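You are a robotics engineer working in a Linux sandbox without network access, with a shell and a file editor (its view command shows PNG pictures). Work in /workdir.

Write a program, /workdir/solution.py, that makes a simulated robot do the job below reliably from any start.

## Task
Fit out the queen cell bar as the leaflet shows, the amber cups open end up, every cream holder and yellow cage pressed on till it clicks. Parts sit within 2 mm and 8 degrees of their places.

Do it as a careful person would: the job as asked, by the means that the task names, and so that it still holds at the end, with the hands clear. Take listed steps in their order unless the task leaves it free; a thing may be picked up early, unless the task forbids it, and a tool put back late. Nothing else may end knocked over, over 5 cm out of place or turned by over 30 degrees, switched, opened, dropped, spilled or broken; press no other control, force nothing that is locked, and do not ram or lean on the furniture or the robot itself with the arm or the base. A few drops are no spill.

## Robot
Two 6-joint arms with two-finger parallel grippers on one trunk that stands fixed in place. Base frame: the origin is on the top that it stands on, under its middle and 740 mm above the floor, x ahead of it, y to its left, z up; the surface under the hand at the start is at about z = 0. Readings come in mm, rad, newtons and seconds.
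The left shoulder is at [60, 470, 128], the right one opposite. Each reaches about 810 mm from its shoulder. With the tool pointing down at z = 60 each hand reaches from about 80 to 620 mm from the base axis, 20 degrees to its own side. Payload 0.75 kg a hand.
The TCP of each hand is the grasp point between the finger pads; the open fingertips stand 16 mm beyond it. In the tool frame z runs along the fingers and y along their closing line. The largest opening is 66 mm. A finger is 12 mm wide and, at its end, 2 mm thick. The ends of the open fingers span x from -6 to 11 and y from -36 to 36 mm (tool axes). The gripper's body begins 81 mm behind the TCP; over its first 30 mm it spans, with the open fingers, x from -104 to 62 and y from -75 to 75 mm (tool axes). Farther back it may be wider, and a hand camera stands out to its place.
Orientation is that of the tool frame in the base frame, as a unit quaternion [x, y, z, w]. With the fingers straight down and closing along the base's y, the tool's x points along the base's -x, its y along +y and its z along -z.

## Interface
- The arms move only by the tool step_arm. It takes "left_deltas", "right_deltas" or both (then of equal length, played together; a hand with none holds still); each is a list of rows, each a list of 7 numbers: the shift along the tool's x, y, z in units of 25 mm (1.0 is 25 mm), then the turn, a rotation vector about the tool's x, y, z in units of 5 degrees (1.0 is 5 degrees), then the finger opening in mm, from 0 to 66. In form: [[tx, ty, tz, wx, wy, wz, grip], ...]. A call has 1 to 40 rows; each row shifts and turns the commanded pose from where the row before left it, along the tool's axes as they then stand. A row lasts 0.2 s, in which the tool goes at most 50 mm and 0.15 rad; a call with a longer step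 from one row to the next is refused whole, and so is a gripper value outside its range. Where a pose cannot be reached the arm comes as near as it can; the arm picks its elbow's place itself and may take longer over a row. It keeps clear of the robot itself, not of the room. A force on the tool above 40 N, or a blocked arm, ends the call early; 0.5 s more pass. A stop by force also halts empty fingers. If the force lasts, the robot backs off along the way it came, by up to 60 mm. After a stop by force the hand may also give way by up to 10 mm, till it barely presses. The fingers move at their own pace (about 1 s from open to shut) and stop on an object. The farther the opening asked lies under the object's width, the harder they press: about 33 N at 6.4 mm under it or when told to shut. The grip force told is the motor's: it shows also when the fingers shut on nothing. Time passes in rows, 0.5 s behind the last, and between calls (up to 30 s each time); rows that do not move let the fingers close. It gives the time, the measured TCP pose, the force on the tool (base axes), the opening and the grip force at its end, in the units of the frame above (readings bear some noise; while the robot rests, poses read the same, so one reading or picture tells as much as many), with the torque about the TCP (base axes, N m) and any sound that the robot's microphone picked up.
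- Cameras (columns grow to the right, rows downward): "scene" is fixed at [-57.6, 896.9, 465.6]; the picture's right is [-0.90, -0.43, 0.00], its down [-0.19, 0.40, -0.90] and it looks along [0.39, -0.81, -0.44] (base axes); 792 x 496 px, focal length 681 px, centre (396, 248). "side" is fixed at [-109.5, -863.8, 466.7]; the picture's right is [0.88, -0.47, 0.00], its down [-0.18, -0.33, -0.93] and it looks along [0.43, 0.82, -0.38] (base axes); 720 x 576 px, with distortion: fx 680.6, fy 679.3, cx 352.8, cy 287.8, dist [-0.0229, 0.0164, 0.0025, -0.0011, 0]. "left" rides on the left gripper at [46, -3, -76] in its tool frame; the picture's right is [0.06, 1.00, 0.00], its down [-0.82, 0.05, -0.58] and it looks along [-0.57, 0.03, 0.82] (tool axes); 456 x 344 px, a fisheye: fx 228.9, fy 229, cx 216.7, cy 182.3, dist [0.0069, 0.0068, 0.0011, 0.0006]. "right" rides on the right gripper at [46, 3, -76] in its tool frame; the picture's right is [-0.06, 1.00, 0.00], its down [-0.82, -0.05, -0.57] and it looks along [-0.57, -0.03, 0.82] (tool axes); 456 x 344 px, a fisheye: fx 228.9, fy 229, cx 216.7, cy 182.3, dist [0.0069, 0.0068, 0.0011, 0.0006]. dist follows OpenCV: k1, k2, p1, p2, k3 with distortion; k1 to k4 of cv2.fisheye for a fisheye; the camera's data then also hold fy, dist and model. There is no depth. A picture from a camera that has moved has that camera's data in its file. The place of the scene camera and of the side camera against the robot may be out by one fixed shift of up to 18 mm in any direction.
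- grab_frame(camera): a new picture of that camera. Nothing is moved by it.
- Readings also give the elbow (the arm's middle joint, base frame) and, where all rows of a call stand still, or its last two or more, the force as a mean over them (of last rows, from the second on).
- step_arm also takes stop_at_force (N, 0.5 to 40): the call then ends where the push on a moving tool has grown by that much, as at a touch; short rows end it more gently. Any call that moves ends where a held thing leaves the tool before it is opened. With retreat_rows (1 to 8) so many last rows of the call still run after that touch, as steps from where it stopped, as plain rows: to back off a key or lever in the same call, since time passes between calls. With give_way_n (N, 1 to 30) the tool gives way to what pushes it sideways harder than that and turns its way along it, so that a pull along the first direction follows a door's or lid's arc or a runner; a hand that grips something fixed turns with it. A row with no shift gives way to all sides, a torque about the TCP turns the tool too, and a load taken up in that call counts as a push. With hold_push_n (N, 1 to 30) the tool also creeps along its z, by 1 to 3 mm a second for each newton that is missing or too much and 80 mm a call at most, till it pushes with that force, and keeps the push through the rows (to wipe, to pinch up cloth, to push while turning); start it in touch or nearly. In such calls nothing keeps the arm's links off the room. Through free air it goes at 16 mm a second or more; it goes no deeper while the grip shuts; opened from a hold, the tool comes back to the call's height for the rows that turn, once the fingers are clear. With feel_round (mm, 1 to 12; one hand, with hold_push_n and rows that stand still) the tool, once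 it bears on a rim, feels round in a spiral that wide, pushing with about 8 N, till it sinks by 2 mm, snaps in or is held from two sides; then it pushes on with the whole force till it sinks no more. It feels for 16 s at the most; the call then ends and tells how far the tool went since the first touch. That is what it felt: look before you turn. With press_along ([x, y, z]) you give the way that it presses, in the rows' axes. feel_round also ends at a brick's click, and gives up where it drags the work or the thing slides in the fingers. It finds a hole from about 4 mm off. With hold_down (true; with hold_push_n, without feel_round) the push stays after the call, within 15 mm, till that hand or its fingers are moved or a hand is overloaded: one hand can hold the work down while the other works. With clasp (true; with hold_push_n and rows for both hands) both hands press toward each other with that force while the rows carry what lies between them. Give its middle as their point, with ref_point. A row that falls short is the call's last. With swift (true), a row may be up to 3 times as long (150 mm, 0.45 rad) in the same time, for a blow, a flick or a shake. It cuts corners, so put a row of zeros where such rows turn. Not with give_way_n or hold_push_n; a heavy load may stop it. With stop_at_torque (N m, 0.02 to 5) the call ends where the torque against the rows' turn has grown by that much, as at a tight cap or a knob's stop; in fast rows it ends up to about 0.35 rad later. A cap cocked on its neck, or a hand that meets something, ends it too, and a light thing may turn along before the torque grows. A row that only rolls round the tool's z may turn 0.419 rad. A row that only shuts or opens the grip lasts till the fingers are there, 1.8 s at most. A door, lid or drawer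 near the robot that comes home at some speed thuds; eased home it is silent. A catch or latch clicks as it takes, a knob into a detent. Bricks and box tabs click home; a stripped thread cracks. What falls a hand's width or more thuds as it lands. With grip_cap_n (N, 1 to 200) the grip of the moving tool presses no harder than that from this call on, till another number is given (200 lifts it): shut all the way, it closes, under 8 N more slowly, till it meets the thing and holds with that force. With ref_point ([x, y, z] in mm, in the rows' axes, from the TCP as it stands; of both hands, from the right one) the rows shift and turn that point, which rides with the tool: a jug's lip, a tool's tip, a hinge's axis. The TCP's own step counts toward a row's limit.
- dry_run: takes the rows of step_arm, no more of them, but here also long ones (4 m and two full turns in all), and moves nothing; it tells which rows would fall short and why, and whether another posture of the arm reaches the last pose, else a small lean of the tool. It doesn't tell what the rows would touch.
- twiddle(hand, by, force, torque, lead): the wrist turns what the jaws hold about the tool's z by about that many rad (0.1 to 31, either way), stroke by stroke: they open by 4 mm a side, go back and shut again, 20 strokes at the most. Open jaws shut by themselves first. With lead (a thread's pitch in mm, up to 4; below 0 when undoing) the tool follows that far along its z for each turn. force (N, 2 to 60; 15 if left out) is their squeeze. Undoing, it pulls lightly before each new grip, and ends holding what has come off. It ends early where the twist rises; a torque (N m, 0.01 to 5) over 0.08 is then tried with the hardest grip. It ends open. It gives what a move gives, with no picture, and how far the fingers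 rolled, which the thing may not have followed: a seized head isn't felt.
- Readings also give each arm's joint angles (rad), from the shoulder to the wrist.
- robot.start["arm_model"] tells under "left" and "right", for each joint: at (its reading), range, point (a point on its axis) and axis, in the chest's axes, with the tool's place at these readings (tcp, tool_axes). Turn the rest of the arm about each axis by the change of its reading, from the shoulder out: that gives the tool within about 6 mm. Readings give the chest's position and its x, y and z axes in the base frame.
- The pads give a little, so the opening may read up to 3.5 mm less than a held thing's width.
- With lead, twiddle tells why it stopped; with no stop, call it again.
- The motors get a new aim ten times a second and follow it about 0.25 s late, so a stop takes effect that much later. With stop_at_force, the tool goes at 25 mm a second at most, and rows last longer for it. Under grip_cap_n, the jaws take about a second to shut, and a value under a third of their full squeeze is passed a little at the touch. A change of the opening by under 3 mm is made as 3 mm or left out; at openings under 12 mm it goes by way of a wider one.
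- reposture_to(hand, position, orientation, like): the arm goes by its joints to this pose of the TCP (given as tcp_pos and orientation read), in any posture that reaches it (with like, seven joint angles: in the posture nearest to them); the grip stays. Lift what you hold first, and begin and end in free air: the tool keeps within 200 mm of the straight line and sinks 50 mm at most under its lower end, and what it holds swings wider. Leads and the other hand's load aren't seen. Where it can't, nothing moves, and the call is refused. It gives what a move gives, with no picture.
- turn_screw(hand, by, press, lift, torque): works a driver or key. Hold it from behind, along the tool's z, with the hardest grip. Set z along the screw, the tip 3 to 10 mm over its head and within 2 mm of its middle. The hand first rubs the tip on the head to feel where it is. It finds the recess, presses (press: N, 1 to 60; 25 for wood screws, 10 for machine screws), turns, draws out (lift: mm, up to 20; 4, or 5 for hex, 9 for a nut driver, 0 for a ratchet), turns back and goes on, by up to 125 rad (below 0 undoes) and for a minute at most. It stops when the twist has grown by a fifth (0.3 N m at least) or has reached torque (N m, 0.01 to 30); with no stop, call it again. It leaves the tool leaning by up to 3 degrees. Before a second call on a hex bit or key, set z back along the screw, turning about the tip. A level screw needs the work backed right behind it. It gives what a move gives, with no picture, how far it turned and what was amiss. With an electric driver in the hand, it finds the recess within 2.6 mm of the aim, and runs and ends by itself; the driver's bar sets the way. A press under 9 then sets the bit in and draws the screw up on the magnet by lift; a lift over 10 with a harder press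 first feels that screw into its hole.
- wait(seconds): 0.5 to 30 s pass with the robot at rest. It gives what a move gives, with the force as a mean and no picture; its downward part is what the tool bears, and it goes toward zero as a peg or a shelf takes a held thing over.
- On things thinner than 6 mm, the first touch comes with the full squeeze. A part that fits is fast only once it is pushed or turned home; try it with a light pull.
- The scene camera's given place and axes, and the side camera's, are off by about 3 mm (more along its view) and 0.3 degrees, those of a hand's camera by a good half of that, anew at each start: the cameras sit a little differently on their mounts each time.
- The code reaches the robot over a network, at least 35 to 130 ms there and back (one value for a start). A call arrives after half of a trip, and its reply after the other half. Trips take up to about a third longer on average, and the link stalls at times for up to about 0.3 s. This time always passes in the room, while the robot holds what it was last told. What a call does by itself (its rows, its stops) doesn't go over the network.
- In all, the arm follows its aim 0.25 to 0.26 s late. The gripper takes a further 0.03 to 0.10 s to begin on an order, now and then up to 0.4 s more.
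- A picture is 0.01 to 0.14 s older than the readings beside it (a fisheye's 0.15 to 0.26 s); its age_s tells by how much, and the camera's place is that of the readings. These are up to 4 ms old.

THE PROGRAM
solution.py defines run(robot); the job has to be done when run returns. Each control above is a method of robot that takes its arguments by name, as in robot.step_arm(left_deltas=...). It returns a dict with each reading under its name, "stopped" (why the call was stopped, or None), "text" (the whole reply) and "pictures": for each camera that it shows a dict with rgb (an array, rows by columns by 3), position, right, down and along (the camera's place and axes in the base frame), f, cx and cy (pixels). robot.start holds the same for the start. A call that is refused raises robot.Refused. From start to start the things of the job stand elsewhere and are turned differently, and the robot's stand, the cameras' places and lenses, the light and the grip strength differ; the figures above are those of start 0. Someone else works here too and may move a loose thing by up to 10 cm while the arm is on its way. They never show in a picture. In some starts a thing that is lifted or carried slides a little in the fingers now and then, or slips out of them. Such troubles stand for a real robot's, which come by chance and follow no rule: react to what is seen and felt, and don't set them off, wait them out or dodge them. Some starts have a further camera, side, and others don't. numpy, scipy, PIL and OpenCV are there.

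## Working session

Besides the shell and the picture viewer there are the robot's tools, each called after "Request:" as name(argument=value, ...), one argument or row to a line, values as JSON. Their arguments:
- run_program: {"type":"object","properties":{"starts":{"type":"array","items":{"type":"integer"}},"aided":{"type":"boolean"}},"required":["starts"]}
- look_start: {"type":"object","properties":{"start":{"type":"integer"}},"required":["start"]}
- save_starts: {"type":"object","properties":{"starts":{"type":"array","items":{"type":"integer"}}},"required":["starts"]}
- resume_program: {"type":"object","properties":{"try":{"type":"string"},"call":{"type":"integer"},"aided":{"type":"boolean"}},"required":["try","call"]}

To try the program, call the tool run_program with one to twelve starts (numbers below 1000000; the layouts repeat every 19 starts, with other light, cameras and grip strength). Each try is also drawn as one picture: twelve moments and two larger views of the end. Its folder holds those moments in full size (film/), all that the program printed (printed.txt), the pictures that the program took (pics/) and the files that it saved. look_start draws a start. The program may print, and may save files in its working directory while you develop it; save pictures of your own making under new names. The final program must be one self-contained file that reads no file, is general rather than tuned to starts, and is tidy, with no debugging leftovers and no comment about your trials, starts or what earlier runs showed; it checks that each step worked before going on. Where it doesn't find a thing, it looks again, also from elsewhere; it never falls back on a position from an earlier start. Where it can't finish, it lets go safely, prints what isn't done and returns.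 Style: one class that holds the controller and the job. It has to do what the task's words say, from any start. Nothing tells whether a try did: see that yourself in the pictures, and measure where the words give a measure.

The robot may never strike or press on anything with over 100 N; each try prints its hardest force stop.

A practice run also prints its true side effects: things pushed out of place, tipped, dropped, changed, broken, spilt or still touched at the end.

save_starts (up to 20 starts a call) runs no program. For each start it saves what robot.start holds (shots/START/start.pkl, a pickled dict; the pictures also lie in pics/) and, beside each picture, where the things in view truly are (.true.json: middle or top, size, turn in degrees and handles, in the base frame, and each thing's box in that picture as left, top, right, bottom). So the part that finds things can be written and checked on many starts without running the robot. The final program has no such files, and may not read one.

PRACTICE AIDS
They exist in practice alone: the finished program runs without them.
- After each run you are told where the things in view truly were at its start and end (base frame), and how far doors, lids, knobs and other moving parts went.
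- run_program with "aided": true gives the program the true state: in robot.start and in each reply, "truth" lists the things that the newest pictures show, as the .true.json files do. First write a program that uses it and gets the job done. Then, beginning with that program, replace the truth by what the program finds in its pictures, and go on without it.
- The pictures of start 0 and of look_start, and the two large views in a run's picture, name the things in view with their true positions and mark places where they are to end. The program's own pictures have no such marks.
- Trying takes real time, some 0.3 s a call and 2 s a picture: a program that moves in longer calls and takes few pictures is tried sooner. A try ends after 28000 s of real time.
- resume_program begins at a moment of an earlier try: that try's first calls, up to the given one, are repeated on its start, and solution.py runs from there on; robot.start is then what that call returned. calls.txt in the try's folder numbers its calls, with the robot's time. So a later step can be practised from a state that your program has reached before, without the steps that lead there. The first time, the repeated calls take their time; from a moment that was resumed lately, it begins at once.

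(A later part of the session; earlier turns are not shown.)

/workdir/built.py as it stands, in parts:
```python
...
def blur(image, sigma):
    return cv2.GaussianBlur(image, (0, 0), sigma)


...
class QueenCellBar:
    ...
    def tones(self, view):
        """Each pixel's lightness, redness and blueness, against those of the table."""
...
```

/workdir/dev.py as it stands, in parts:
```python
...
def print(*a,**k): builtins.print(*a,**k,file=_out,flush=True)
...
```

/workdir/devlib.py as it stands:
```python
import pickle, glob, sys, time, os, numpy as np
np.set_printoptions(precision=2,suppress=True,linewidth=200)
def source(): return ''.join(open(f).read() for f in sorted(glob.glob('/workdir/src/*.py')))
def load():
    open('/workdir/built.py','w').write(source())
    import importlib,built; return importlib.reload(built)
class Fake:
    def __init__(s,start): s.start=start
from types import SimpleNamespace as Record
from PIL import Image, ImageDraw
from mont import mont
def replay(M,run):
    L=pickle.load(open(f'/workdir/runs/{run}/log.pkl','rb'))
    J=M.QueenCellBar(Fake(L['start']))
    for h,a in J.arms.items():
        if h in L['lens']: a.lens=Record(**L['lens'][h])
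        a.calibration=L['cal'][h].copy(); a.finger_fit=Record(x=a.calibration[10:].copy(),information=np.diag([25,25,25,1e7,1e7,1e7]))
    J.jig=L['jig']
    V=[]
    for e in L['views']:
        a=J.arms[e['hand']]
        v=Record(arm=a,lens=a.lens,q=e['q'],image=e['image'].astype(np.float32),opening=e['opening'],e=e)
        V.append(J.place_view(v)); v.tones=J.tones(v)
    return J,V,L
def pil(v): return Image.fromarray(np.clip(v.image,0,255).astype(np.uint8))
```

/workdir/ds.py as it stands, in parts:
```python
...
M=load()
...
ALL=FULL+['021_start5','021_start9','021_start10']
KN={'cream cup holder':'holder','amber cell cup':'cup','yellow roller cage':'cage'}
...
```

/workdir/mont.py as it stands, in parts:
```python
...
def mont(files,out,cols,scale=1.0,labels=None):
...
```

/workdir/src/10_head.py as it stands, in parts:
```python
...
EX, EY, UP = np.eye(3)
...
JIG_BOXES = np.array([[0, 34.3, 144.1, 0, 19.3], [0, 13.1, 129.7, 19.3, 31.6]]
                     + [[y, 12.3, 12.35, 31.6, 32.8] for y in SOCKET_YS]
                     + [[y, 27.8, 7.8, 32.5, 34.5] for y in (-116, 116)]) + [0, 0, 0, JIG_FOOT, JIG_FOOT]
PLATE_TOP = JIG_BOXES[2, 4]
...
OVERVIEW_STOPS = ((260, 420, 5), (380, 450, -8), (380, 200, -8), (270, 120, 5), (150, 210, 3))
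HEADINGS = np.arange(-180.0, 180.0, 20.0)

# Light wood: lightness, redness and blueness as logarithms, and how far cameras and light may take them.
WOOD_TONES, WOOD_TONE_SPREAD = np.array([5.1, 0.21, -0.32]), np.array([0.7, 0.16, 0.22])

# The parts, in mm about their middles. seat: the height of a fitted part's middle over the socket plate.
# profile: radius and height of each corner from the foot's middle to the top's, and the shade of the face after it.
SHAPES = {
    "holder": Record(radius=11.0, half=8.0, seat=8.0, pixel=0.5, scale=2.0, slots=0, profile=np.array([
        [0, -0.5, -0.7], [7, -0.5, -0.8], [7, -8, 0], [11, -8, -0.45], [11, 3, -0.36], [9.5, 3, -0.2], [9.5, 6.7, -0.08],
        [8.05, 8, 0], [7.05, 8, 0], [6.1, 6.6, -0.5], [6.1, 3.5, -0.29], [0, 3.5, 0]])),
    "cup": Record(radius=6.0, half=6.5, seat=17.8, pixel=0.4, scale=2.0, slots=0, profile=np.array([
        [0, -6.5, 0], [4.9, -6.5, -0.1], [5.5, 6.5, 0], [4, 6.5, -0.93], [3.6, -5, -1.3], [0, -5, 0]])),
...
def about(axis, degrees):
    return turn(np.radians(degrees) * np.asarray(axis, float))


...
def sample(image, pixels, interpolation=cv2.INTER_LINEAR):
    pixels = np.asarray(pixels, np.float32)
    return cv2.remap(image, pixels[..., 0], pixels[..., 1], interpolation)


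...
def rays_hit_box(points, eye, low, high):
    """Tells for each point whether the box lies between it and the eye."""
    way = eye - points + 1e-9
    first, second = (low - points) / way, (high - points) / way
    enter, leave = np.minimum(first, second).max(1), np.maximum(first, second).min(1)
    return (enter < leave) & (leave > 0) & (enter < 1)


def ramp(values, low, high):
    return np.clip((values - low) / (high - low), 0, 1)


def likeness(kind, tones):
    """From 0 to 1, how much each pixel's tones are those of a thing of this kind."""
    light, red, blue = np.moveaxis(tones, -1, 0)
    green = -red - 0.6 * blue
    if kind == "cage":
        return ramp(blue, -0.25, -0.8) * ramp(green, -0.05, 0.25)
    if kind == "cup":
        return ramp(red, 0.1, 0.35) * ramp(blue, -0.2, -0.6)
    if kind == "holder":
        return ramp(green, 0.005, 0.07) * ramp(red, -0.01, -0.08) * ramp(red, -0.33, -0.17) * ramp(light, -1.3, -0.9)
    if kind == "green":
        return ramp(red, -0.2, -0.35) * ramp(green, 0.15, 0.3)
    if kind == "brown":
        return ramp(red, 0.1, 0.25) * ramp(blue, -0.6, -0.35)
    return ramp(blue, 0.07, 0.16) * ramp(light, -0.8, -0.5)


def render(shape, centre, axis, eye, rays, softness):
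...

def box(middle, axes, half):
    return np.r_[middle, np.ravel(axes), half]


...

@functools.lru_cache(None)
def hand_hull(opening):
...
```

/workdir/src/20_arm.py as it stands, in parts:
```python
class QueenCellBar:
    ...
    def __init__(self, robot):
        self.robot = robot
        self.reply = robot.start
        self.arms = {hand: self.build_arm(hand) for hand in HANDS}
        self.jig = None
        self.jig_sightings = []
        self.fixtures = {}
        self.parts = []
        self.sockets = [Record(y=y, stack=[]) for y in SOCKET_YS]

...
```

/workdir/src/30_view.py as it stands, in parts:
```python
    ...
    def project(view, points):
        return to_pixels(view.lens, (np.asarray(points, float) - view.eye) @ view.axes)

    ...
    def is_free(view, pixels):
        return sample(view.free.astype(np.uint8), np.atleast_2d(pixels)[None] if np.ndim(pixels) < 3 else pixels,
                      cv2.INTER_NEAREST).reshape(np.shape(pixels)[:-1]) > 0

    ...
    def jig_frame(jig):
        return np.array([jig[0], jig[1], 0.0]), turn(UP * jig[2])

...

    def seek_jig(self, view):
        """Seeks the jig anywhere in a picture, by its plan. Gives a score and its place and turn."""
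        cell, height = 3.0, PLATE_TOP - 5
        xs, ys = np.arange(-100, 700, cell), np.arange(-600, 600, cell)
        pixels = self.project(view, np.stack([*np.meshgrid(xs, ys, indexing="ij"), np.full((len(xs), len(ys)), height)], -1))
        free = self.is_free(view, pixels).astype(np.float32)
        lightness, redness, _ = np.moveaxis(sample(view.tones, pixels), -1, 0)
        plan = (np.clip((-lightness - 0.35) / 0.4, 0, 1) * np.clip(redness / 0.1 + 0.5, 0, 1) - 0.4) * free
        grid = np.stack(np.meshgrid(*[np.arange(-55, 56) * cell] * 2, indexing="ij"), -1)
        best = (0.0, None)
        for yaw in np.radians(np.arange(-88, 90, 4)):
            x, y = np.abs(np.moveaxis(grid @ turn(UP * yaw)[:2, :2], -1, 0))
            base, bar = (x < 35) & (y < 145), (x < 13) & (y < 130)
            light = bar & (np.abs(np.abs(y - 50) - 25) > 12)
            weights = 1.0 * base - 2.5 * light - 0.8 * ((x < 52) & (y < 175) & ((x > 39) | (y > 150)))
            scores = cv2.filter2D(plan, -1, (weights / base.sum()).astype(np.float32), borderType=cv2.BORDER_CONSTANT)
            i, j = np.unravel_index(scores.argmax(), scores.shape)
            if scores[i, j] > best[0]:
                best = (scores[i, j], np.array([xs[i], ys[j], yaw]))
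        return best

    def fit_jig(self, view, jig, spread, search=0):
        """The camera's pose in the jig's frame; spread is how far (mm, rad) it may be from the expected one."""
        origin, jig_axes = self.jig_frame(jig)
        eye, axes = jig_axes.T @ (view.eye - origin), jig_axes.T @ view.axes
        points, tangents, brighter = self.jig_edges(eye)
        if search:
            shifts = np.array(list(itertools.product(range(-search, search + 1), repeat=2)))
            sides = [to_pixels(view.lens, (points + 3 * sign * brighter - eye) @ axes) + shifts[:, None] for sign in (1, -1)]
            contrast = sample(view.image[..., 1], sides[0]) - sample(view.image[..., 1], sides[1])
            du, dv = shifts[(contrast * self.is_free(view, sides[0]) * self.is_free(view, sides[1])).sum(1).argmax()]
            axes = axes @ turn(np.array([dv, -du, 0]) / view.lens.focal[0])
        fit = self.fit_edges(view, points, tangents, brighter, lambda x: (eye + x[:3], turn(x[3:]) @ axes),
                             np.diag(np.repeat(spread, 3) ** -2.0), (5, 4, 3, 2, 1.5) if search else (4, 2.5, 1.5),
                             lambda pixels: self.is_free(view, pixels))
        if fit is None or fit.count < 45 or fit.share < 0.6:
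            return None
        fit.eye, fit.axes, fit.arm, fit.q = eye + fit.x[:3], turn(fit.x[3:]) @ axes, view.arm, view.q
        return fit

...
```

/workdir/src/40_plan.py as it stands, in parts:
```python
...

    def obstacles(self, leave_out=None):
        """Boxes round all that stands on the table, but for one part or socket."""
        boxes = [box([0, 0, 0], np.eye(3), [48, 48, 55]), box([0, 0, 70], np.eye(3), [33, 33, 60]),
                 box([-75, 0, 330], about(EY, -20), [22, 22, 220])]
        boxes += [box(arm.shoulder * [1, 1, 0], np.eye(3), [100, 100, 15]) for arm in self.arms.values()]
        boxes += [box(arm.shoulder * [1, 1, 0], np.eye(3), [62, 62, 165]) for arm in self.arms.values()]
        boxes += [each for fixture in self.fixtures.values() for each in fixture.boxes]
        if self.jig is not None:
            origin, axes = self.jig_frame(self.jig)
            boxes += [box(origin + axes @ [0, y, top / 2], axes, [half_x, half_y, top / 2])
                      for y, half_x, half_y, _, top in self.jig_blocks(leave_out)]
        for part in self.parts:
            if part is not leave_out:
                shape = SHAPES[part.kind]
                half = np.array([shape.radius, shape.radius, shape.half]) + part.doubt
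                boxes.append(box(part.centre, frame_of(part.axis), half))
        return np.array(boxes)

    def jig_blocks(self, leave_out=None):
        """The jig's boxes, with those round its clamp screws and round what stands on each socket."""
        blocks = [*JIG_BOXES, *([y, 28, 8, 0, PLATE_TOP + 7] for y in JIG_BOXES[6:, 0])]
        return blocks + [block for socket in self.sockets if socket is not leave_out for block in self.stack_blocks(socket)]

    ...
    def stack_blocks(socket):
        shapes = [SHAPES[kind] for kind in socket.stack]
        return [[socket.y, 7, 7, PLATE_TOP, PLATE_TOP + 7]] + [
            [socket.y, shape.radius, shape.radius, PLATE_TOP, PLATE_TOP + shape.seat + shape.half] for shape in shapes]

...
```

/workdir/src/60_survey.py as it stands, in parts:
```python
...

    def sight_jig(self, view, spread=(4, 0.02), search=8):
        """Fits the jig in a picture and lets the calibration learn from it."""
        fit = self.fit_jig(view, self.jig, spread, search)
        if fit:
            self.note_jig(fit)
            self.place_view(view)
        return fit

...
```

View /workdir/v/a.png

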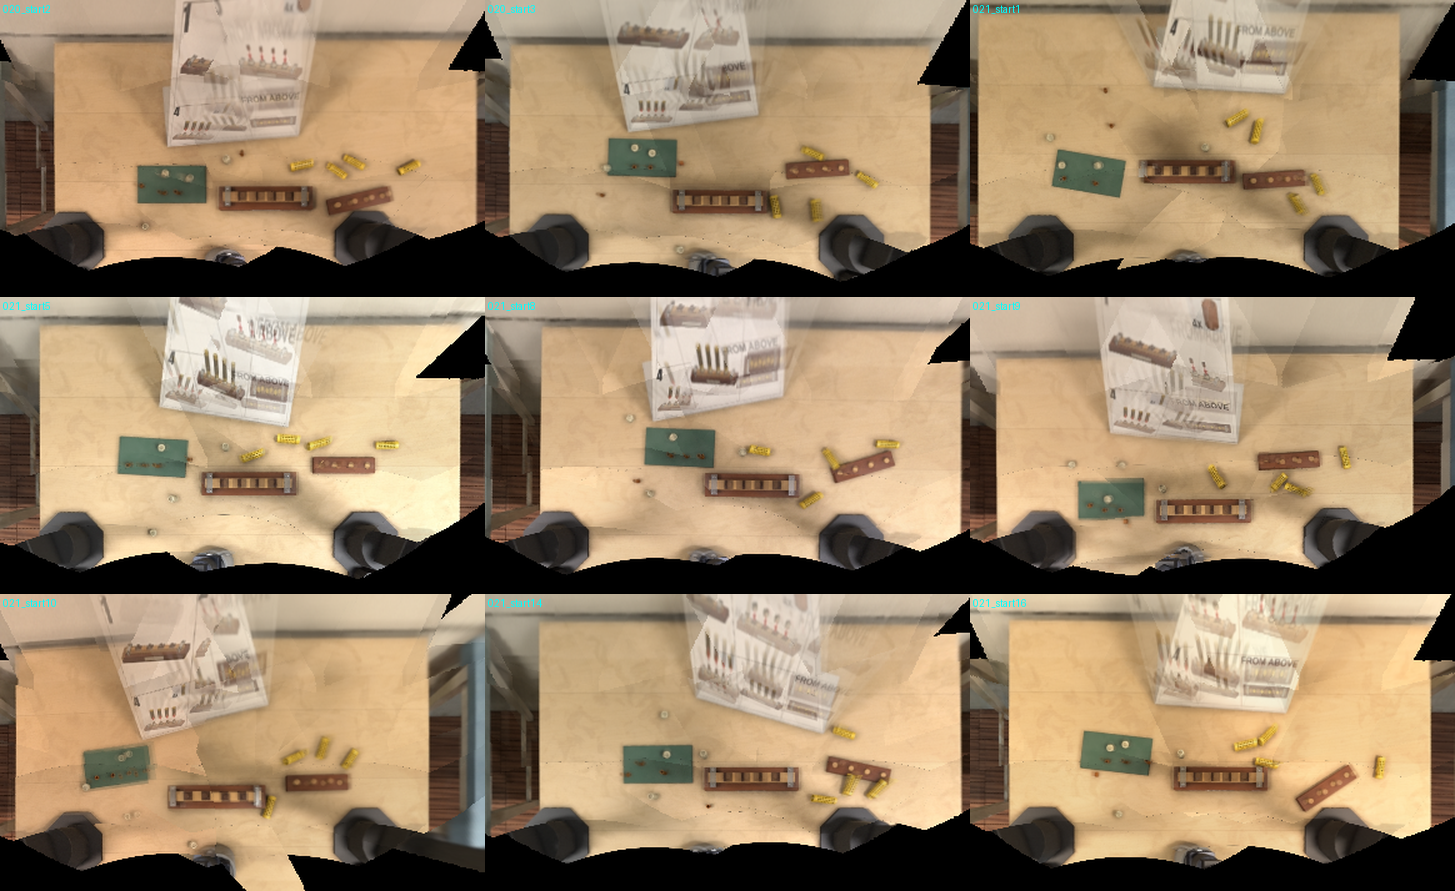

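```bash
cd /workdir; cp -r src src_bak1; python3 - <<'E'
import re
p='src/10_head.py'; s=open(p).read()
s=s.replace('''HEADINGS = np.arange(-180.0, 180.0, 20.0)
''','''HEADINGS = np.arange(-180.0, 180.0, 20.0)
PLAN_CELL = 3.0
PLAN_GRID = np.moveaxis(np.mgrid[-60:730:PLAN_CELL, -750:660:PLAN_CELL], 0, -1)
# The boards' looks and half sizes; the leaflet's half width and lean.
BOARDS = {"green": (60.0, 110.0, 2.5), "brown": (25.0, 100.0, 11.0)}
LEAFLET_HALF, LEAFLET_LEAN = 210.0, 34.0
''')
s=s.replace('''    if kind == "brown":
        return ramp(red, 0.1, 0.25) * ramp(blue, -0.6, -0.35)
''','''    if kind == "brown":
        return ramp(red, 0.1, 0.25) * ramp(blue, -0.6, -0.35)
    if kind == "jig":
        return ramp(light, -0.35, -0.75) * ramp(red, -0.05, 0.05) - 0.4
''')
s=s.replace('''def box(middle, axes, half):''','''def match_plan(plan, pattern, reach, yaws):
    """For each cell of a plan, the best score of a pattern of weights(x, y), and the turn that gives it."""
    count = int(reach / PLAN_CELL)
    grid = np.moveaxis(np.mgrid[-count:count + 1, -count:count + 1], 0, -1) * PLAN_CELL
    patterns = [pattern(*np.moveaxis(grid @ about(UP, yaw)[:2, :2], -1, 0)).astype(np.float32) for yaw in yaws]
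    scores = np.array([cv2.filter2D(plan, -1, weights, borderType=cv2.BORDER_CONSTANT) for weights in patterns])
    return scores.max(0), np.asarray(yaws)[scores.argmax(0)]


def best_match(plan, pattern, reach, yaws):
    """The score, place and turn of a pattern's best match in a plan."""
    scores, turns = match_plan(plan, pattern, reach, yaws)
    cell = np.unravel_index(scores.argmax(), scores.shape)
    return scores[cell], np.r_[PLAN_GRID[cell], 0], turns[cell]


def slab_pattern(half_x, half_y, rim, x, y):
    """A rectangle against its surroundings."""
    outside = np.maximum(np.abs(x) - half_x, np.abs(y) - half_y)
    inner = ramp(outside, PLAN_CELL / 2, -PLAN_CELL / 2)
    outer = (1 - inner) * (outside < rim)
    return inner / inner.sum() - outer / outer.sum()


def leaflet_pattern(x, y):
    """The strip over the leaflet's foot against the table before and beside it."""
    strip = (x > 0) & (x < 24) & (np.abs(y) < LEAFLET_HALF)
    around = (np.abs(x) < 24) & (np.abs(y) < LEAFLET_HALF + 30) & ~strip
    return strip / strip.sum() - around / around.sum()


def jig_pattern(x, y):
    """The jig's dark base and plates against its light bar and the table."""
    x, y = np.abs(x), np.abs(y)
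    base = (x < 35) & (y < 145)
    light = (x < 13) & (y < 130) & (np.abs(np.abs(y - 50) - 25) > 12)
    return (base - 2.5 * light - 0.8 * ((x < 52) & (y < 175) & ((x > 39) | (y > 150)))) / base.sum()


def box(middle, axes, half):''')
s=s.replace('''@functools.lru_cache(None)''','''def hidden(points, eye, boxes):
    """Tells for each point whether one of the boxes hides it from the eye."""
    frames = [(each[:3], each[3:12].reshape(3, 3), each[12:]) for each in boxes]
    return np.any([rays_hit_box((points - middle) @ axes, (eye - middle) @ axes, -half, half)
                   for middle, axes, half in frames], 0)


@functools.lru_cache(None)''')
open(p,'w').write(s)

p='src/30_view.py'; s=open(p).read()
a=s.index('    def seek_jig('); b=s.index('    def fit_jig(')
s=s[:a]+s[b:]
open(p,'w').write(s)

p='src/40_plan.py'; s=open(p).read()
a=s.index('    def obstacles('); b=s.index('        for part in self.parts:')
s=s[:a]+'''    def robot_boxes(self):
        """Boxes round the robot's middle post and the stands of its arms."""
        post = [box([0, 0, 0], np.eye(3), [48, 48, 55]), box([0, 0, 70], np.eye(3), [33, 33, 60]),
                box([-75, 0, 330], about(EY, -20), [22, 22, 220])]
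        return post + [box(arm.shoulder * [1, 1, 0], np.eye(3), half) for arm in self.arms.values()
                       for half in ([100, 100, 15], [62, 62, 165])]

    def jig_boxes(self, blocks, margin=0.0):
        origin, axes = self.jig_frame(self.jig)
        return [box(origin + axes @ [0, y, top / 2], axes, np.array([half_x, half_y, top / 2]) + margin)
                for y, half_x, half_y, _, top in blocks]

    def obstacles(self, leave_out=None):
        """Boxes round all that stands on the table, but for one part or socket."""
        boxes = self.robot_boxes() + [each for fixture in self.fixtures.values() for each in fixture]
        if self.jig is not None:
            boxes += self.jig_boxes(self.jig_blocks(leave_out))
'''+s[b:]
open(p,'w').write(s)

p='src/60_survey.py'; s=open(p).read()
s=s.replace('''    def sight_jig(''','''    def plans(self, views, kinds, height, screens=()):
        """The table from above: its likeness to each kind, as the nearest pictures show it past the screens."""
        points = np.dstack([PLAN_GRID, np.full(PLAN_GRID.shape[:2], height)])
        totals, weights = 0, 0.02
        for view in views:
            pixels = self.project(view, points)
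            seen = self.is_free(view, pixels)
            if len(screens):
                seen[seen] = ~hidden(points[seen], view.eye, screens)
            weight = seen * (400 / np.linalg.norm(points - view.eye, axis=-1)) ** 6
            totals = totals + weight * np.array([sample(likeness(kind, view.tones), pixels) for kind in kinds])
            weights = weights + weight
        return (totals / weights).astype(np.float32)

    def seek_jig(self, views):
        """The jig's rough place and turn from the picture that shows it best, or None."""
        score, place, yaw = max((best_match(self.plans([view], ["jig"], PLATE_TOP - 5)[0], jig_pattern, 165,
                                            np.arange(-88, 90, 4)) for view in views), key=lambda match: match[0])
        return np.r_[place[:2], np.radians(yaw)] if score > 0.33 else None

    def seek_fixtures(self, views, margin):
        """Puts boxes round the leaflet, the wall behind it and the two boards."""
        score, foot, yaw = best_match(self.plans(views, ["white"], 0)[0], leaflet_pattern, 245, np.arange(-45, 46))
        if score > 0.3:
            axes = about(UP, yaw) @ about(EY, LEAFLET_LEAN)
            self.fixtures["white"] = [box(foot + axes @ [50, 0, 160], axes, np.array([56, LEAFLET_HALF + 8, 165]) + margin),
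                                      box([foot[0] + 330, 0, 0], np.eye(3), [100, 1000, 1000])]
        for kind, half in BOARDS.items():
            plan = self.plans(views, [kind], 2 * half[2], self.jig_boxes(JIG_BOXES[:1], 5))[0]
            found = best_match(plan, functools.partial(slab_pattern, *half[:2], 12), 140, np.arange(-90, 90, 2))
            if found[0] > 0.3:
                self.fixtures[kind] = [box(found[1] + half[2] * UP, about(UP, found[2]), np.array(half) + [margin, margin, 0])]
            self.dbg.append((kind,)+found)
        self.dbg.append(("white",score,foot,yaw))

    def seek_parts(self, views):
        """All that looks like a loose part, the likeliest first."""
        stacks = [block for socket in self.sockets for block in self.stack_blocks(socket)[1:]]
        screens = self.robot_boxes() + self.fixtures.get("white", []) + self.jig_boxes(stacks, 4)
        parts = []
        for (kind, shape), plan in zip(SHAPES.items(), self.plans(views, SHAPES, 10, screens)):
            long = shape.half > 2 * shape.radius
            pattern = functools.partial(slab_pattern, shape.half if long else shape.radius, shape.radius, 9)
            scores, yaws = match_plan(plan, pattern, shape.half + 22, np.arange(0, 180, 10) if long else [0])
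            while len(parts) < 40 and scores.max() > 0.05:
                cell = np.unravel_index(scores.argmax(), scores.shape)
                part = Record(kind=kind, centre=np.r_[PLAN_GRID[cell], 10], axis=about(UP, yaws[cell]) @ EX if long else UP,
                              doubt=5.0, score=scores[cell])
                parts.append(part)
                across = np.abs((PLAN_GRID - PLAN_GRID[cell]) @ about(UP, yaws[cell])[:2, :2])
                scores[(across < np.array([shape.half if long else shape.radius, shape.radius]) * 1.4 + 4).all(-1)] = 0
        return sorted(parts, key=lambda part: -part.score)

    def sight_jig(''')
open(p,'w').write(s)
E
cat > t8.py <<'E'
from ds import *
for run in ALL:
    J,V,L=replay(M,run); J.dbg=[]; vs=V[2:12]; t0=time.time()
    j=J.seek_jig(vs); print('==',run,j,J.jig); t1=time.time()
    if J.jig is None: J.jig=j
    J.seek_fixtures(vs,3); t2=time.time()
    T={}
    for v in vs:
        for t in v.e['truth']: T[(t['name'],)+tuple(t['centre'])]=t
    for k,sc,c,y in J.dbg:
        n={'green':'green parts board','brown':'peg board','white':'leaflet'}[k]; t=[t for t in T.values() if t['name']==n]
        if not t: print(k,'%.2f'%sc,c,y); continue
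        t=t[0]; tc=np.array(t['centre'],float)
        if k=='white': tc=tc-M.about(UP,t['yaw']+90)[:,0]*96.5
        print(k,'%.2f'%sc,(c-tc)[:2],round((y-t['yaw']-90+90)%180-90),end=' | ')
    P=J.seek_parts(vs); print('%.1f %.1f %.1f'%(t1-t0,t2-t1,time.time()-t2))
    for kind in M.SHAPES:
        o=[]
        for p in P:
            if p.kind!=kind: continue
            d=min(np.linalg.norm((p.centre-t['centre'])[:2]) for t in T.values() if KN.get(t['name'])==kind)
            o.append('%.2f'%p.score+('(%d)'%d if d<16 else '[%d,%d]'%tuple(p.centre[:2])))
        print('  ',kind,sum(KN.get(t['name'])==kind for t in T.values()),' '.join(o[:10]))
E
python3 t8.py
```

```text
== 020_start2 [ 207. -150.    0.] [ 208.79 -150.99    0.  ]
green 0.70 [8. 0.] 0 | brown 0.62 [9. 7.] 2 | white 0.90 [10.26 -0.27] 1 | 2.9 2.5 0.7
   holder 4 0.49(8) 0.46(10) 0.33(9) 0.24(8) 0.20[276,114] 0.20[228,171] 0.19[312,57] 0.17[207,255] 0.16[309,255] 0.16[228,123]
   cup 4 
   cage 4 
== 020_start3 [198. -51.   0.] [198.68 -50.59  -0.  ]
green 0.77 [-3. -3.] -1 | brown 0.64 [-5. -1.] 2 | white 0.90 [-0.22 -3.24] 0 | 2.6 2.4 0.8
   holder 4 0.56(2) 0.55(0) 0.49(6) 0.45[522,-738] 0.29(2) 0.24[312,171] 0.22[555,630] 0.21[315,222] 0.19[390,93] 0.18[396,297]
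   cup 4 0.31(2)
   cage 4 
== 021_start1 [297.   0.   0.] [296.29  -0.58  -0.  ]
green 0.79 [-2. -2.] 0 | brown 0.65 [-7.  2.] -1 | white 0.89 [ 2.37 -3.05] 0 | 3.5 3.1 0.9
   holder 4 0.55(3) 0.50(2) 0.40(4) 0.38(3) 0.25[261,300] 0.22[276,399] 0.17[222,228] 0.17[360,411] 0.16[258,429] 0.15[327,210]
   cup 4 0.39(3) 0.34(3) 0.32(1) 0.21(3) 0.07[390,-720]
   cage 4 
== 021_start8 [ 246. -153.    0.] [ 244.06 -152.61   -0.01]
green 0.77 [-4. -4.] 0 | brown 0.55 [-11.   3.] 1 | white 0.90 [-1.27 -7.59] 0 | 2.6 2.3 0.8
   holder 4 0.53(4) 0.36(4) 0.36(5) 0.34(3) 0.28[564,648] 0.27[96,-741] 0.27[120,-741] 0.23[117,-633] 0.20[585,648] 0.19[516,648]
   cup 4 
   cage 4 
== 021_start14 [ 249. -153.    0.] [ 251.11 -152.23    0.  ]
green 0.78 [ 2. -3.] -1 | brown 0.57 [-3.  1.] 0 | white 0.91 [ 3.76 -3.6 ] 0 | 2.5 2.3 0.7
   holder 4 0.53(5) 0.37(2) 0.36(2) 0.35[123,-738] 0.32(3) 0.24[54,-336] 0.23[171,-552] 0.23[297,-720] 0.21[303,-741] 0.19[303,195]
   cup 4 
   cage 4 
== 021_start16 [ 252. -102.    0.] [ 252.69 -102.54   -0.  ]
green 0.66 [ 4. -2.] 0 | brown 0.63 [0. 9.] -1 | white 0.92 [ 5.26 -4.73] 0 | 2.5 2.2 0.7
   holder 4 0.49(6) 0.49(4) 0.43(4) 0.41[105,-741] 0.38[81,-675] 0.34[192,-741] 0.33[318,-618] 0.31[369,-207] 0.30[156,-741] 0.30[30,-339]
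   cup 4 
   cage 4 
== 021_start5 [249. -99.   0.] [247.69 -98.17   0.  ]
green 0.82 [-3. -1.] -1 | brown 0.62 [-4.  7.] 0 | white 0.91 [1.31 1.9 ] 0 | 2.6 2.3 0.8
   holder 4 0.65(1) 0.45(3) 0.40(4) 0.40(1) 0.36[138,-741] 0.33[291,-741] 0.30[171,-552] 0.29[81,-630] 0.29[174,-741] 0.28[372,-564]
   cup 4 
   cage 4 
== 021_start9 [159. -48.   0.] [158.59 -48.47   0.  ]
green 0.66 [ 1. -4.] 4 | brown 0.72 [ 13. 956.] 87 | white 0.76 [6.78 1.24] 3 | 2.4 2.2 0.7
   holder 4 0.45(4) 0.38(5) 0.22(8) 0.21(3) 0.20[249,348] 0.19[180,315] 0.17[168,219] 0.16[165,270] 0.15[156,141] 0.14[255,252]
   cup 4 
   cage 4 
== 021_start10 [198.   3.   0.] [197.37   0.82   0.01]
green 0.63 [-11. -13.] 1 | brown 0.70 [-4. 11.] 1 | white 0.76 [-3.97 -3.29] 4 | 2.4 2.2 0.7
   holder 4 0.30[327,303] 0.27(11) 0.22[135,288] 0.22[234,420] 0.20[267,342] 0.16[261,390] 0.16[543,648] 0.16[339,426] 0.15[105,-717] 0.14[441,648]
   cup 4 
   cage 4 
```

```bash
cd /workdir; python3 - <<'E'
p='src/10_head.py'; s=open(p).read()
s=s.replace('''    if kind == "jig":''','''    if kind == "table":
        return ramp(np.abs(red), 0.12, 0.06) * ramp(np.abs(blue), 0.16, 0.1) * ramp(light, -0.7, -0.5)
    if kind == "jig":''')
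open(p,'w').write(s)
p='src/20_arm.py'; s=open(p).read()
s=s.replace('''        self.fixtures = {}
''','''        self.fixtures = {}
        self.table = np.ones(PLAN_GRID.shape[:2], np.float32)
''')
open(p,'w').write(s)
p='src/60_survey.py'; s=open(p).read()
s=s.replace('''        return (totals / weights).astype(np.float32)
''','''        return (totals / weights * self.table).astype(np.float32)

    def seek_table(self, views):
        """Marks the cells of the plan that lie on the table."""
        wood = ndimage.binary_opening(self.plans(views, ["table"], 0)[0] > 0.5, iterations=3)
        regions = ndimage.label(wood)[0]
        if wood.mean() > 0.2:
            cells = np.argwhere(regions == np.bincount(regions[wood]).argmax())[:, ::-1].astype(np.int32)
            self.table = cv2.fillConvexPoly(np.zeros_like(self.table), cv2.convexHull(cells), 1.0)
''')
s=s.replace('''            while len(parts) < 40 and scores.max() > 0.05:
                cell = np.unravel_index(scores.argmax(), scores.shape)
''','''            for _ in range(10):
                cell = np.unravel_index(scores.argmax(), scores.shape)
                if scores[cell] < 0.05:
                    break
''')
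open(p,'w').write(s)
p='t8.py'; s=open(p).read()
s=s.replace("J.seek_fixtures(vs,3)","J.seek_table(vs); J.seek_fixtures(vs,3)").replace("for run in ALL:","ims=[]\nfor run in ALL:")
s+='''    ims.append(Image.fromarray((np.moveaxis(J.plans(vs,['holder','cage','cup'],10),0,-1)*220+J.table[...,None]*30).astype(np.uint8)[::-1,::-1]))
mont(ims,'v/a.png',3,1,ALL)
'''
open(p,'w').write(s)
E
python3 t8.py
```

```text
== 020_start2 [ 207. -150.    0.] [ 208.79 -150.99    0.  ]
green 0.70 [8. 0.] 0 | brown 0.62 [9. 7.] 2 | white 0.90 [10.26 -0.27] 1 | 3.8 2.6 0.7
   holder 4 0.49(8) 0.46(10) 0.33(9) 0.24(8) 0.20[276,114] 0.20[228,171] 0.19[312,57] 0.17[207,255] 0.16[309,255] 0.16[228,123]
   cup 4 0.34(7) 0.33(8) 0.31(8) 0.31(9)
   cage 4 0.59(11) 0.58(13) 0.58(11) 0.48(10) 0.22[315,-405] 0.16[288,-246] 0.14[309,-639] 0.14[333,-465] 0.13[333,-366] 0.13[279,-588]
== 020_start3 [198. -51.   0.] [198.68 -50.59  -0.  ]
green 0.77 [-3. -3.] -1 | brown 0.64 [-5. -1.] 2 | white 0.90 [-0.22 -3.24] 0 | 2.6 2.6 0.9
   holder 4 0.56(2) 0.55(0) 0.49(6) 0.29(2) 0.25[516,-723] 0.24[312,171] 0.21[315,222] 0.19[390,93] 0.18[396,297] 0.13[285,96]
   cup 4 0.31(2) 0.29(2) 0.28(3) 0.12(4)
   cage 4 0.62(2) 0.59(1) 0.53(2) 0.51(2) 0.18[204,-201] 0.17[327,-369] 0.15[192,-330] 0.15[168,-249] 0.15[384,-336] 0.14[153,-336]
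== 021_start1 [297.   0.   0.] [296.29  -0.58  -0.  ]
green 0.79 [-2. -2.] 0 | brown 0.65 [-7.  2.] -1 | white 0.89 [ 2.37 -3.05] 0 | 3.1 2.9 0.7
   holder 4 0.55(3) 0.50(2) 0.40(4) 0.38(3) 0.25[261,300] 0.22[276,399] 0.17[222,228] 0.17[360,411] 0.16[258,429] 0.15[327,210]
   cup 4 0.39(3) 0.34(3) 0.32(1) 0.21(3) 0.07[459,-675] 0.06[423,-678] 0.06[363,-672]
   cage 4 0.68(4) 0.64(2) 0.56(3) 0.54(2) 0.19[402,-189] 0.17[450,-240] 0.16[471,-225] 0.15[228,-348] 0.15[495,-165] 0.15[189,-372]
== 021_start8 [ 246. -153.    0.] [ 244.06 -152.61   -0.01]
green 0.77 [-4. -4.] 0 | brown 0.55 [-11.   3.] 1 | white 0.90 [-1.27 -7.59] 0 | 2.5 2.4 0.7
   holder 4 0.53(4) 0.36(4) 0.36(5) 0.34(3) 0.27[96,-741] 0.27[120,-741] 0.23[117,-633] 0.17[408,-33] 0.16[336,51] 0.16[150,-717]
   cup 4 0.42(2) 0.39(3) 0.32(5) 0.28(5)
   cage 4 0.69(5) 0.63(9) 0.58(8) 0.46(12) 0.18[330,-195] 0.16[351,-417] 0.16[336,-150] 0.16[171,-330] 0.14[225,-342] 0.13[324,-441]
== 021_start14 [ 249. -153.    0.] [ 251.11 -152.23    0.  ]
green 0.78 [ 2. -3.] -1 | brown 0.57 [-3.  1.] 0 | white 0.91 [ 3.76 -3.6 ] 0 | 3.0 2.6 0.7
   holder 4 0.53(5) 0.37(2) 0.36(2) 0.35[123,-738] 0.32(3) 0.24[54,-336] 0.23[171,-552] 0.23[297,-720] 0.21[303,-741] 0.19[303,195]
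   cup 4 0.40(2) 0.32(3) 0.31(4) 0.30(2) 0.08[246,-555] 0.06[267,-459]
   cage 4 0.61(2) 0.59(3) 0.46(3) 0.44(4) 0.16[255,-489] 0.16[390,-420] 0.14[177,-342] 0.14[375,-462] 0.14[255,-588] 0.14[168,-393]
== 021_start16 [ 252. -102.    0.] [ 252.69 -102.54   -0.  ]
green 0.66 [ 4. -2.] 0 | brown 0.63 [0. 9.] -1 | white 0.92 [ 5.26 -4.73] 0 | 2.6 2.6 0.8
   holder 4 0.49(6) 0.49(4) 0.43(4) 0.33[318,-618] 0.31[369,-207] 0.30[30,-339] 0.27[192,-459] 0.26[171,-564] 0.26[66,-333] 0.24[264,-720]
   cup 4 0.42(5) 0.36(5) 0.35(5) 0.16(4) 0.08[366,-225]
   cage 4 0.53(3) 0.50(1) 0.49(4) 0.46(3) 0.14[285,-222] 0.14[336,-165] 0.13[303,-630] 0.12[276,-624] 0.12[387,-273] 0.11[393,-225]
== 021_start5 [249. -99.   0.] [247.69 -98.17   0.  ]
green 0.82 [-3. -1.] -1 | brown 0.62 [-4.  7.] 0 | white 0.91 [1.31 1.9 ] 0 | 2.5 2.4 0.7
   holder 4 0.65(1) 0.45(3) 0.42[147,-582] 0.40(4) 0.40(1) 0.33[291,-729] 0.30[171,-552] 0.28[372,-564] 0.25[189,-435] 0.24[258,-429]
   cup 4 0.43(4) 0.37(1) 0.29(1) 0.27(1)
   cage 4 0.58(4) 0.58(1) 0.52(2) 0.41(2) 0.17[369,-198] 0.16[348,-78] 0.15[405,-243] 0.13[366,-126] 0.12[387,-288] 0.12[363,-342]
== 021_start9 [159. -48.   0.] [158.59 -48.47   0.  ]
green 0.66 [ 1. -4.] 4 | brown 0.69 [7. 5.] 1 | white 0.76 [6.78 1.24] 3 | 2.5 2.4 0.7
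   holder 4 0.45(4) 0.38(5) 0.22(8) 0.21(3) 0.20[249,348] 0.19[180,315] 0.17[168,219] 0.16[165,270] 0.15[156,141] 0.14[255,252]
   cup 4 0.22(7) 0.20(8) 0.14(7) 0.13(7) 0.08[240,-111] 0.08(11)
   cage 4 0.60(12) 0.60(11) 0.59(12) 0.58(10) 0.16[231,-87] 0.16[249,-258] 0.16[273,-63] 0.15[258,-336] 0.15[240,-381] 0.13[351,-474]
== 021_start10 [198.   3.   0.] [197.37   0.82   0.01]
green 0.63 [-11. -13.] 1 | brown 0.70 [-4. 11.] 1 | white 0.76 [-3.97 -3.29] 4 | 3.7 3.1 0.8
   holder 4 0.30[327,303] 0.27(11) 0.22[135,288] 0.22[234,420] 0.20[267,342] 0.16[261,390] 0.16[339,426] 0.13[261,219] 0.12[282,240] 0.12[288,435]
   cup 4 0.34[261,390] 0.31(15) 0.14(14) 0.14[261,312] 0.14[282,240] 0.14[267,264] 0.10[246,408] 0.07(5) 0.06[189,-150]
   cage 4 0.65(1) 0.58(2) 0.57(3) 0.53(1) 0.20[186,-183] 0.16[297,-426] 0.15[369,-360] 0.15[333,-216] 0.15[327,-345] 0.13[351,-417]
```

View /workdir/v/a.png

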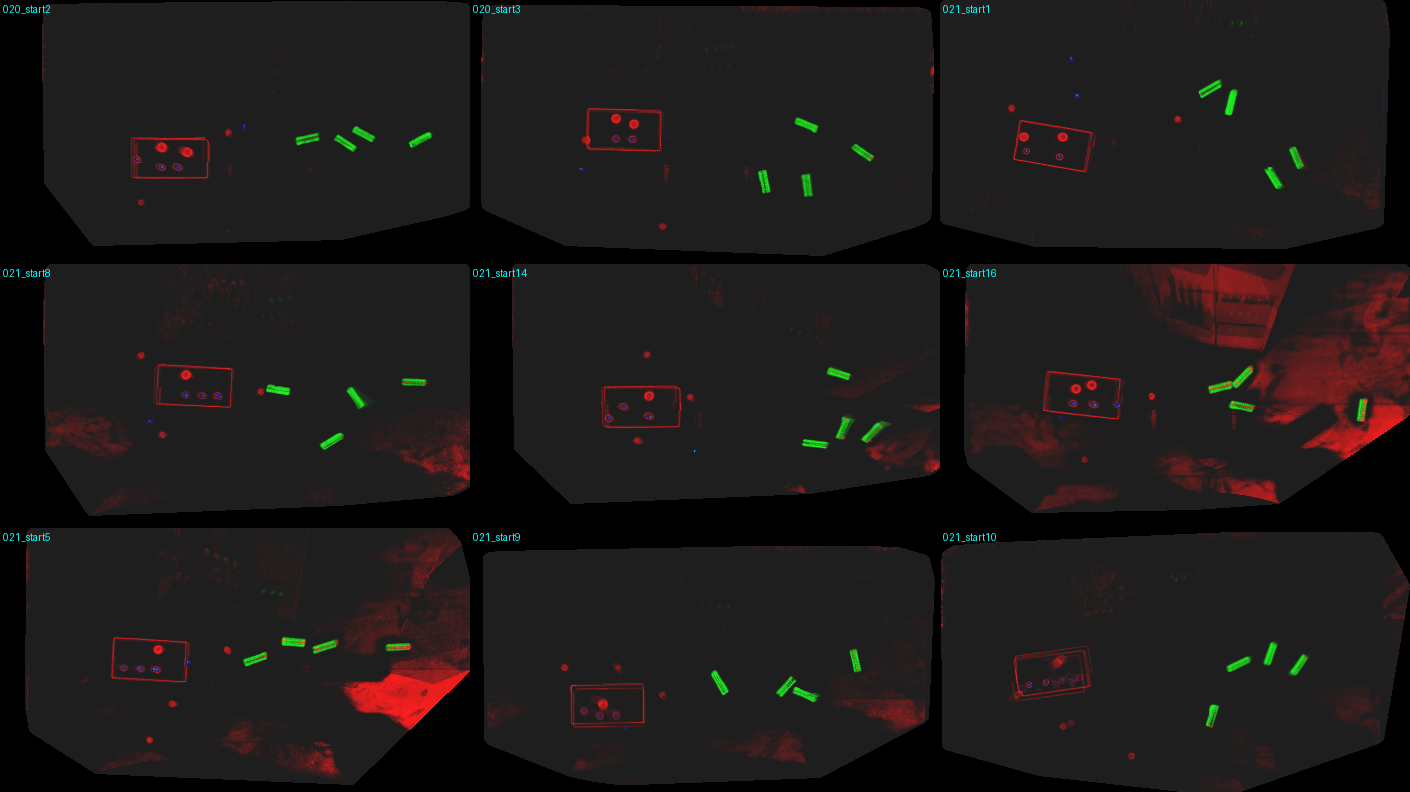

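```bash
cd /workdir; cat > t9.py <<'E'
from ds import *
for run in ['021_start5','021_start16','021_start8','021_start14']:
    J,V,L=replay(M,run)
    for hand in M.HANDS:
        vs=[v for v in V[2:12] if v.arm.hand==hand]
        r=np.concatenate([M.blur(v.image,.6)[...,0][v.free&((v.lens.rays@v.axes[2])<-.7)] for v in vs])
        t=np.concatenate([v.tones[v.free&((v.lens.rays@v.axes[2])<-.7)] for v in vs])
        ok=(abs(t[:,1])<.2)&(abs(t[:,2])<.2)
        print(run,hand,' '.join('%d:%.2f/%.2f/%.2f(%d%%)'%(a,*np.median(t[m],0),100*m.mean()) for a in (160,190,210,225,235,242,247,251) for m in [ok&(r>=a)&(r<a+5)] if m.sum()>200))
E
python3 t9.py
```

```text
021_start5 left 160:-0.30/0.00/0.02(0%) 190:-0.13/-0.00/0.01(0%) 210:-0.03/0.00/-0.01(2%) 225:0.03/-0.00/-0.00(8%) 235:0.08/-0.01/0.01(8%) 242:0.15/-0.01/0.02(8%) 247:0.17/-0.02/0.02(4%) 251:0.18/-0.03/0.03(5%)
021_start5 right 160:-0.27/0.01/-0.02(1%) 190:-0.09/0.00/-0.01(2%) 210:0.00/-0.00/0.00(3%) 225:0.07/-0.01/0.01(4%) 235:0.11/-0.02/0.01(8%) 242:0.15/-0.02/0.01(4%) 247:0.17/-0.02/0.01(4%) 251:0.24/-0.06/0.03(13%)
021_start16 left 160:-0.30/0.01/0.03(0%) 190:-0.14/0.01/0.01(1%) 210:-0.05/0.01/-0.00(3%) 225:0.05/-0.01/0.00(11%) 235:0.13/-0.04/0.03(11%) 242:0.08/-0.01/0.00(4%) 247:0.11/-0.02/0.02(1%) 251:0.12/-0.02/0.02(0%)
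021_start16 right 160:-0.30/0.02/-0.02(1%) 190:-0.13/0.00/-0.01(1%) 210:-0.04/0.01/-0.01(3%) 225:0.05/-0.01/0.02(6%) 235:0.10/-0.03/0.02(7%) 242:0.13/-0.03/0.02(3%) 247:0.19/-0.03/0.02(3%) 251:0.24/-0.06/0.03(13%)
021_start8 left 160:-0.28/0.00/0.00(0%) 190:-0.11/0.00/-0.00(3%) 210:-0.02/-0.00/0.01(2%) 225:0.06/-0.01/0.02(4%) 235:0.08/-0.01/0.01(5%) 242:0.10/-0.01/0.02(4%) 247:0.12/-0.01/0.01(2%) 251:0.16/-0.04/0.02(5%)
021_start8 right 160:-0.29/0.01/-0.03(1%) 190:-0.12/0.01/-0.01(2%) 210:-0.02/0.00/0.00(5%) 225:0.06/-0.01/0.01(7%) 235:0.10/-0.02/0.02(3%) 242:0.13/-0.01/0.01(2%) 247:0.17/-0.03/0.02(2%) 251:0.19/-0.04/0.03(3%)
021_start14 left 160:-0.17/-0.00/-0.01(1%) 190:-0.01/0.00/-0.00(5%) 210:0.08/-0.00/0.01(7%) 225:0.15/-0.01/0.02(2%) 235:0.20/-0.01/0.03(2%)
021_start14 right 160:-0.24/0.02/-0.03(1%) 190:-0.06/0.00/-0.01(4%) 210:0.04/-0.00/0.00(4%) 225:0.11/-0.00/0.01(5%) 235:0.15/-0.01/0.02(4%) 242:0.18/-0.01/0.02(4%) 247:0.21/-0.01/0.02(3%) 251:0.24/-0.02/0.02(4%)
```

```bash
cd /workdir; cat > t9.py <<'E'
from ds import *
D=[]
for run in ALL[:8]:
    J,V,L=replay(M,run); J.dbg=[]; vs=V[2:12]
    if J.jig is None: J.jig=J.seek_jig(vs)
    J.seek_table(vs); J.seek_fixtures(vs,3)
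    T={}
    for v in vs:
        for t in v.e['truth']: T[(t['name'],)+tuple(t['centre'])]=t
    D.append((run,J,vs,T))
lk=M.likeness
def mk(w):
    def f(hx,hy,rim,x,y):
        outside = np.maximum(np.abs(x) - hx, np.abs(y) - hy)
        inner = M.ramp(outside, 1.5, -1.5); outer = (1 - inner) * (outside < rim)
        return inner / inner.sum() - w*outer / outer.sum()
    return f
for w,hi in [(1,9),(2,9),(1,.2),(2,.2),(1.5,.25)]:
    M.slab_pattern=mk(w); M.likeness=lambda k,t: lk(k,t)*(M.ramp(t[...,0],hi,hi-.12) if k=='holder' else 1)
    print('w',w,hi)
    for run,J,vs,T in D:
        P=J.seek_parts(vs); o=[]
        for kind in M.SHAPES:
            tr=[];fa=[0]
            for p in P:
                if p.kind!=kind: continue
                d=min(np.linalg.norm((p.centre-t['centre'])[:2]) for t in T.values() if KN.get(t['name'])==kind)
                (tr if d<14 else fa).append(p.score)
            o.append('%s %d %.2f/%.2f'%(kind,len(tr),min(tr[:4]+[1]),max(fa)))
        print('  ',run,*o)
E
python3 t9.py
```

```text
w 1 9
   020_start2 holder 4 0.24/0.20 cup 4 0.31/0.00 cage 4 0.48/0.22
   020_start3 holder 4 0.29/0.25 cup 4 0.12/0.00 cage 4 0.51/0.18
   021_start1 holder 4 0.38/0.25 cup 4 0.21/0.07 cage 4 0.54/0.19
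   021_start8 holder 4 0.34/0.27 cup 4 0.28/0.00 cage 4 0.46/0.18
   021_start14 holder 4 0.32/0.35 cup 4 0.30/0.08 cage 4 0.44/0.16
   021_start16 holder 3 0.43/0.33 cup 4 0.16/0.08 cage 4 0.46/0.14
   021_start5 holder 4 0.40/0.42 cup 4 0.27/0.00 cage 4 0.41/0.17
   021_start9 holder 4 0.21/0.20 cup 5 0.13/0.08 cage 4 0.58/0.16
w 2 9
   020_start2 holder 4 0.16/0.16 cup 4 0.29/0.00 cage 4 0.41/0.09
   020_start3 holder 4 0.28/0.22 cup 4 0.11/0.00 cage 4 0.43/0.09
   021_start1 holder 4 0.28/0.23 cup 4 0.21/0.06 cage 4 0.47/0.08
   021_start8 holder 4 0.29/0.13 cup 4 0.24/0.00 cage 4 0.43/0.08
   021_start14 holder 4 0.31/0.21 cup 4 0.27/0.06 cage 4 0.35/0.08
   021_start16 holder 4 0.22/0.27 cup 4 0.13/0.07 cage 4 0.37/0.08
   021_start5 holder 4 0.37/0.23 cup 4 0.24/0.00 cage 4 0.36/0.08
   021_start9 holder 4 0.18/0.15 cup 5 0.12/0.07 cage 4 0.51/0.08
w 1 0.2
   020_start2 holder 4 0.24/0.20 cup 4 0.31/0.00 cage 4 0.48/0.22
   020_start3 holder 4 0.29/0.25 cup 4 0.12/0.00 cage 4 0.51/0.18
   021_start1 holder 4 0.36/0.25 cup 4 0.21/0.07 cage 4 0.54/0.19
   021_start8 holder 4 0.29/0.17 cup 4 0.28/0.00 cage 4 0.46/0.18
   021_start14 holder 4 0.30/0.19 cup 4 0.30/0.08 cage 4 0.44/0.16
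   021_start16 holder 4 0.21/0.21 cup 4 0.16/0.08 cage 4 0.46/0.14
   021_start5 holder 4 0.29/0.19 cup 4 0.27/0.00 cage 4 0.41/0.17
   021_start9 holder 4 0.20/0.20 cup 5 0.13/0.08 cage 4 0.58/0.16
w 2 0.2
   020_start2 holder 4 0.16/0.16 cup 4 0.29/0.00 cage 4 0.41/0.09
   020_start3 holder 4 0.27/0.22 cup 4 0.11/0.00 cage 4 0.43/0.09
   021_start1 holder 4 0.19/0.23 cup 4 0.21/0.06 cage 4 0.47/0.08
   021_start8 holder 4 0.26/0.13 cup 4 0.24/0.00 cage 4 0.43/0.08
   021_start14 holder 4 0.29/0.13 cup 4 0.27/0.06 cage 4 0.35/0.08
   021_start16 holder 4 0.21/0.16 cup 4 0.13/0.07 cage 4 0.37/0.08
   021_start5 holder 4 0.26/0.17 cup 4 0.24/0.00 cage 4 0.36/0.08
   021_start9 holder 4 0.17/0.15 cup 5 0.12/0.07 cage 4 0.51/0.08
w 1.5 0.25
   020_start2 holder 4 0.24/0.18 cup 4 0.30/0.00 cage 4 0.45/0.12
   020_start3 holder 4 0.29/0.24 cup 4 0.12/0.00 cage 4 0.47/0.13
   021_start1 holder 4 0.36/0.24 cup 4 0.21/0.07 cage 4 0.52/0.13
   021_start8 holder 4 0.32/0.15 cup 4 0.26/0.00 cage 4 0.45/0.13
   021_start14 holder 4 0.31/0.16 cup 4 0.28/0.07 cage 4 0.39/0.12
   021_start16 holder 4 0.22/0.18 cup 4 0.14/0.08 cage 4 0.42/0.11
   021_start5 holder 4 0.31/0.18 cup 4 0.25/0.00 cage 4 0.38/0.12
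   021_start9 holder 4 0.19/0.17 cup 5 0.12/0.07 cage 4 0.56/0.12
```

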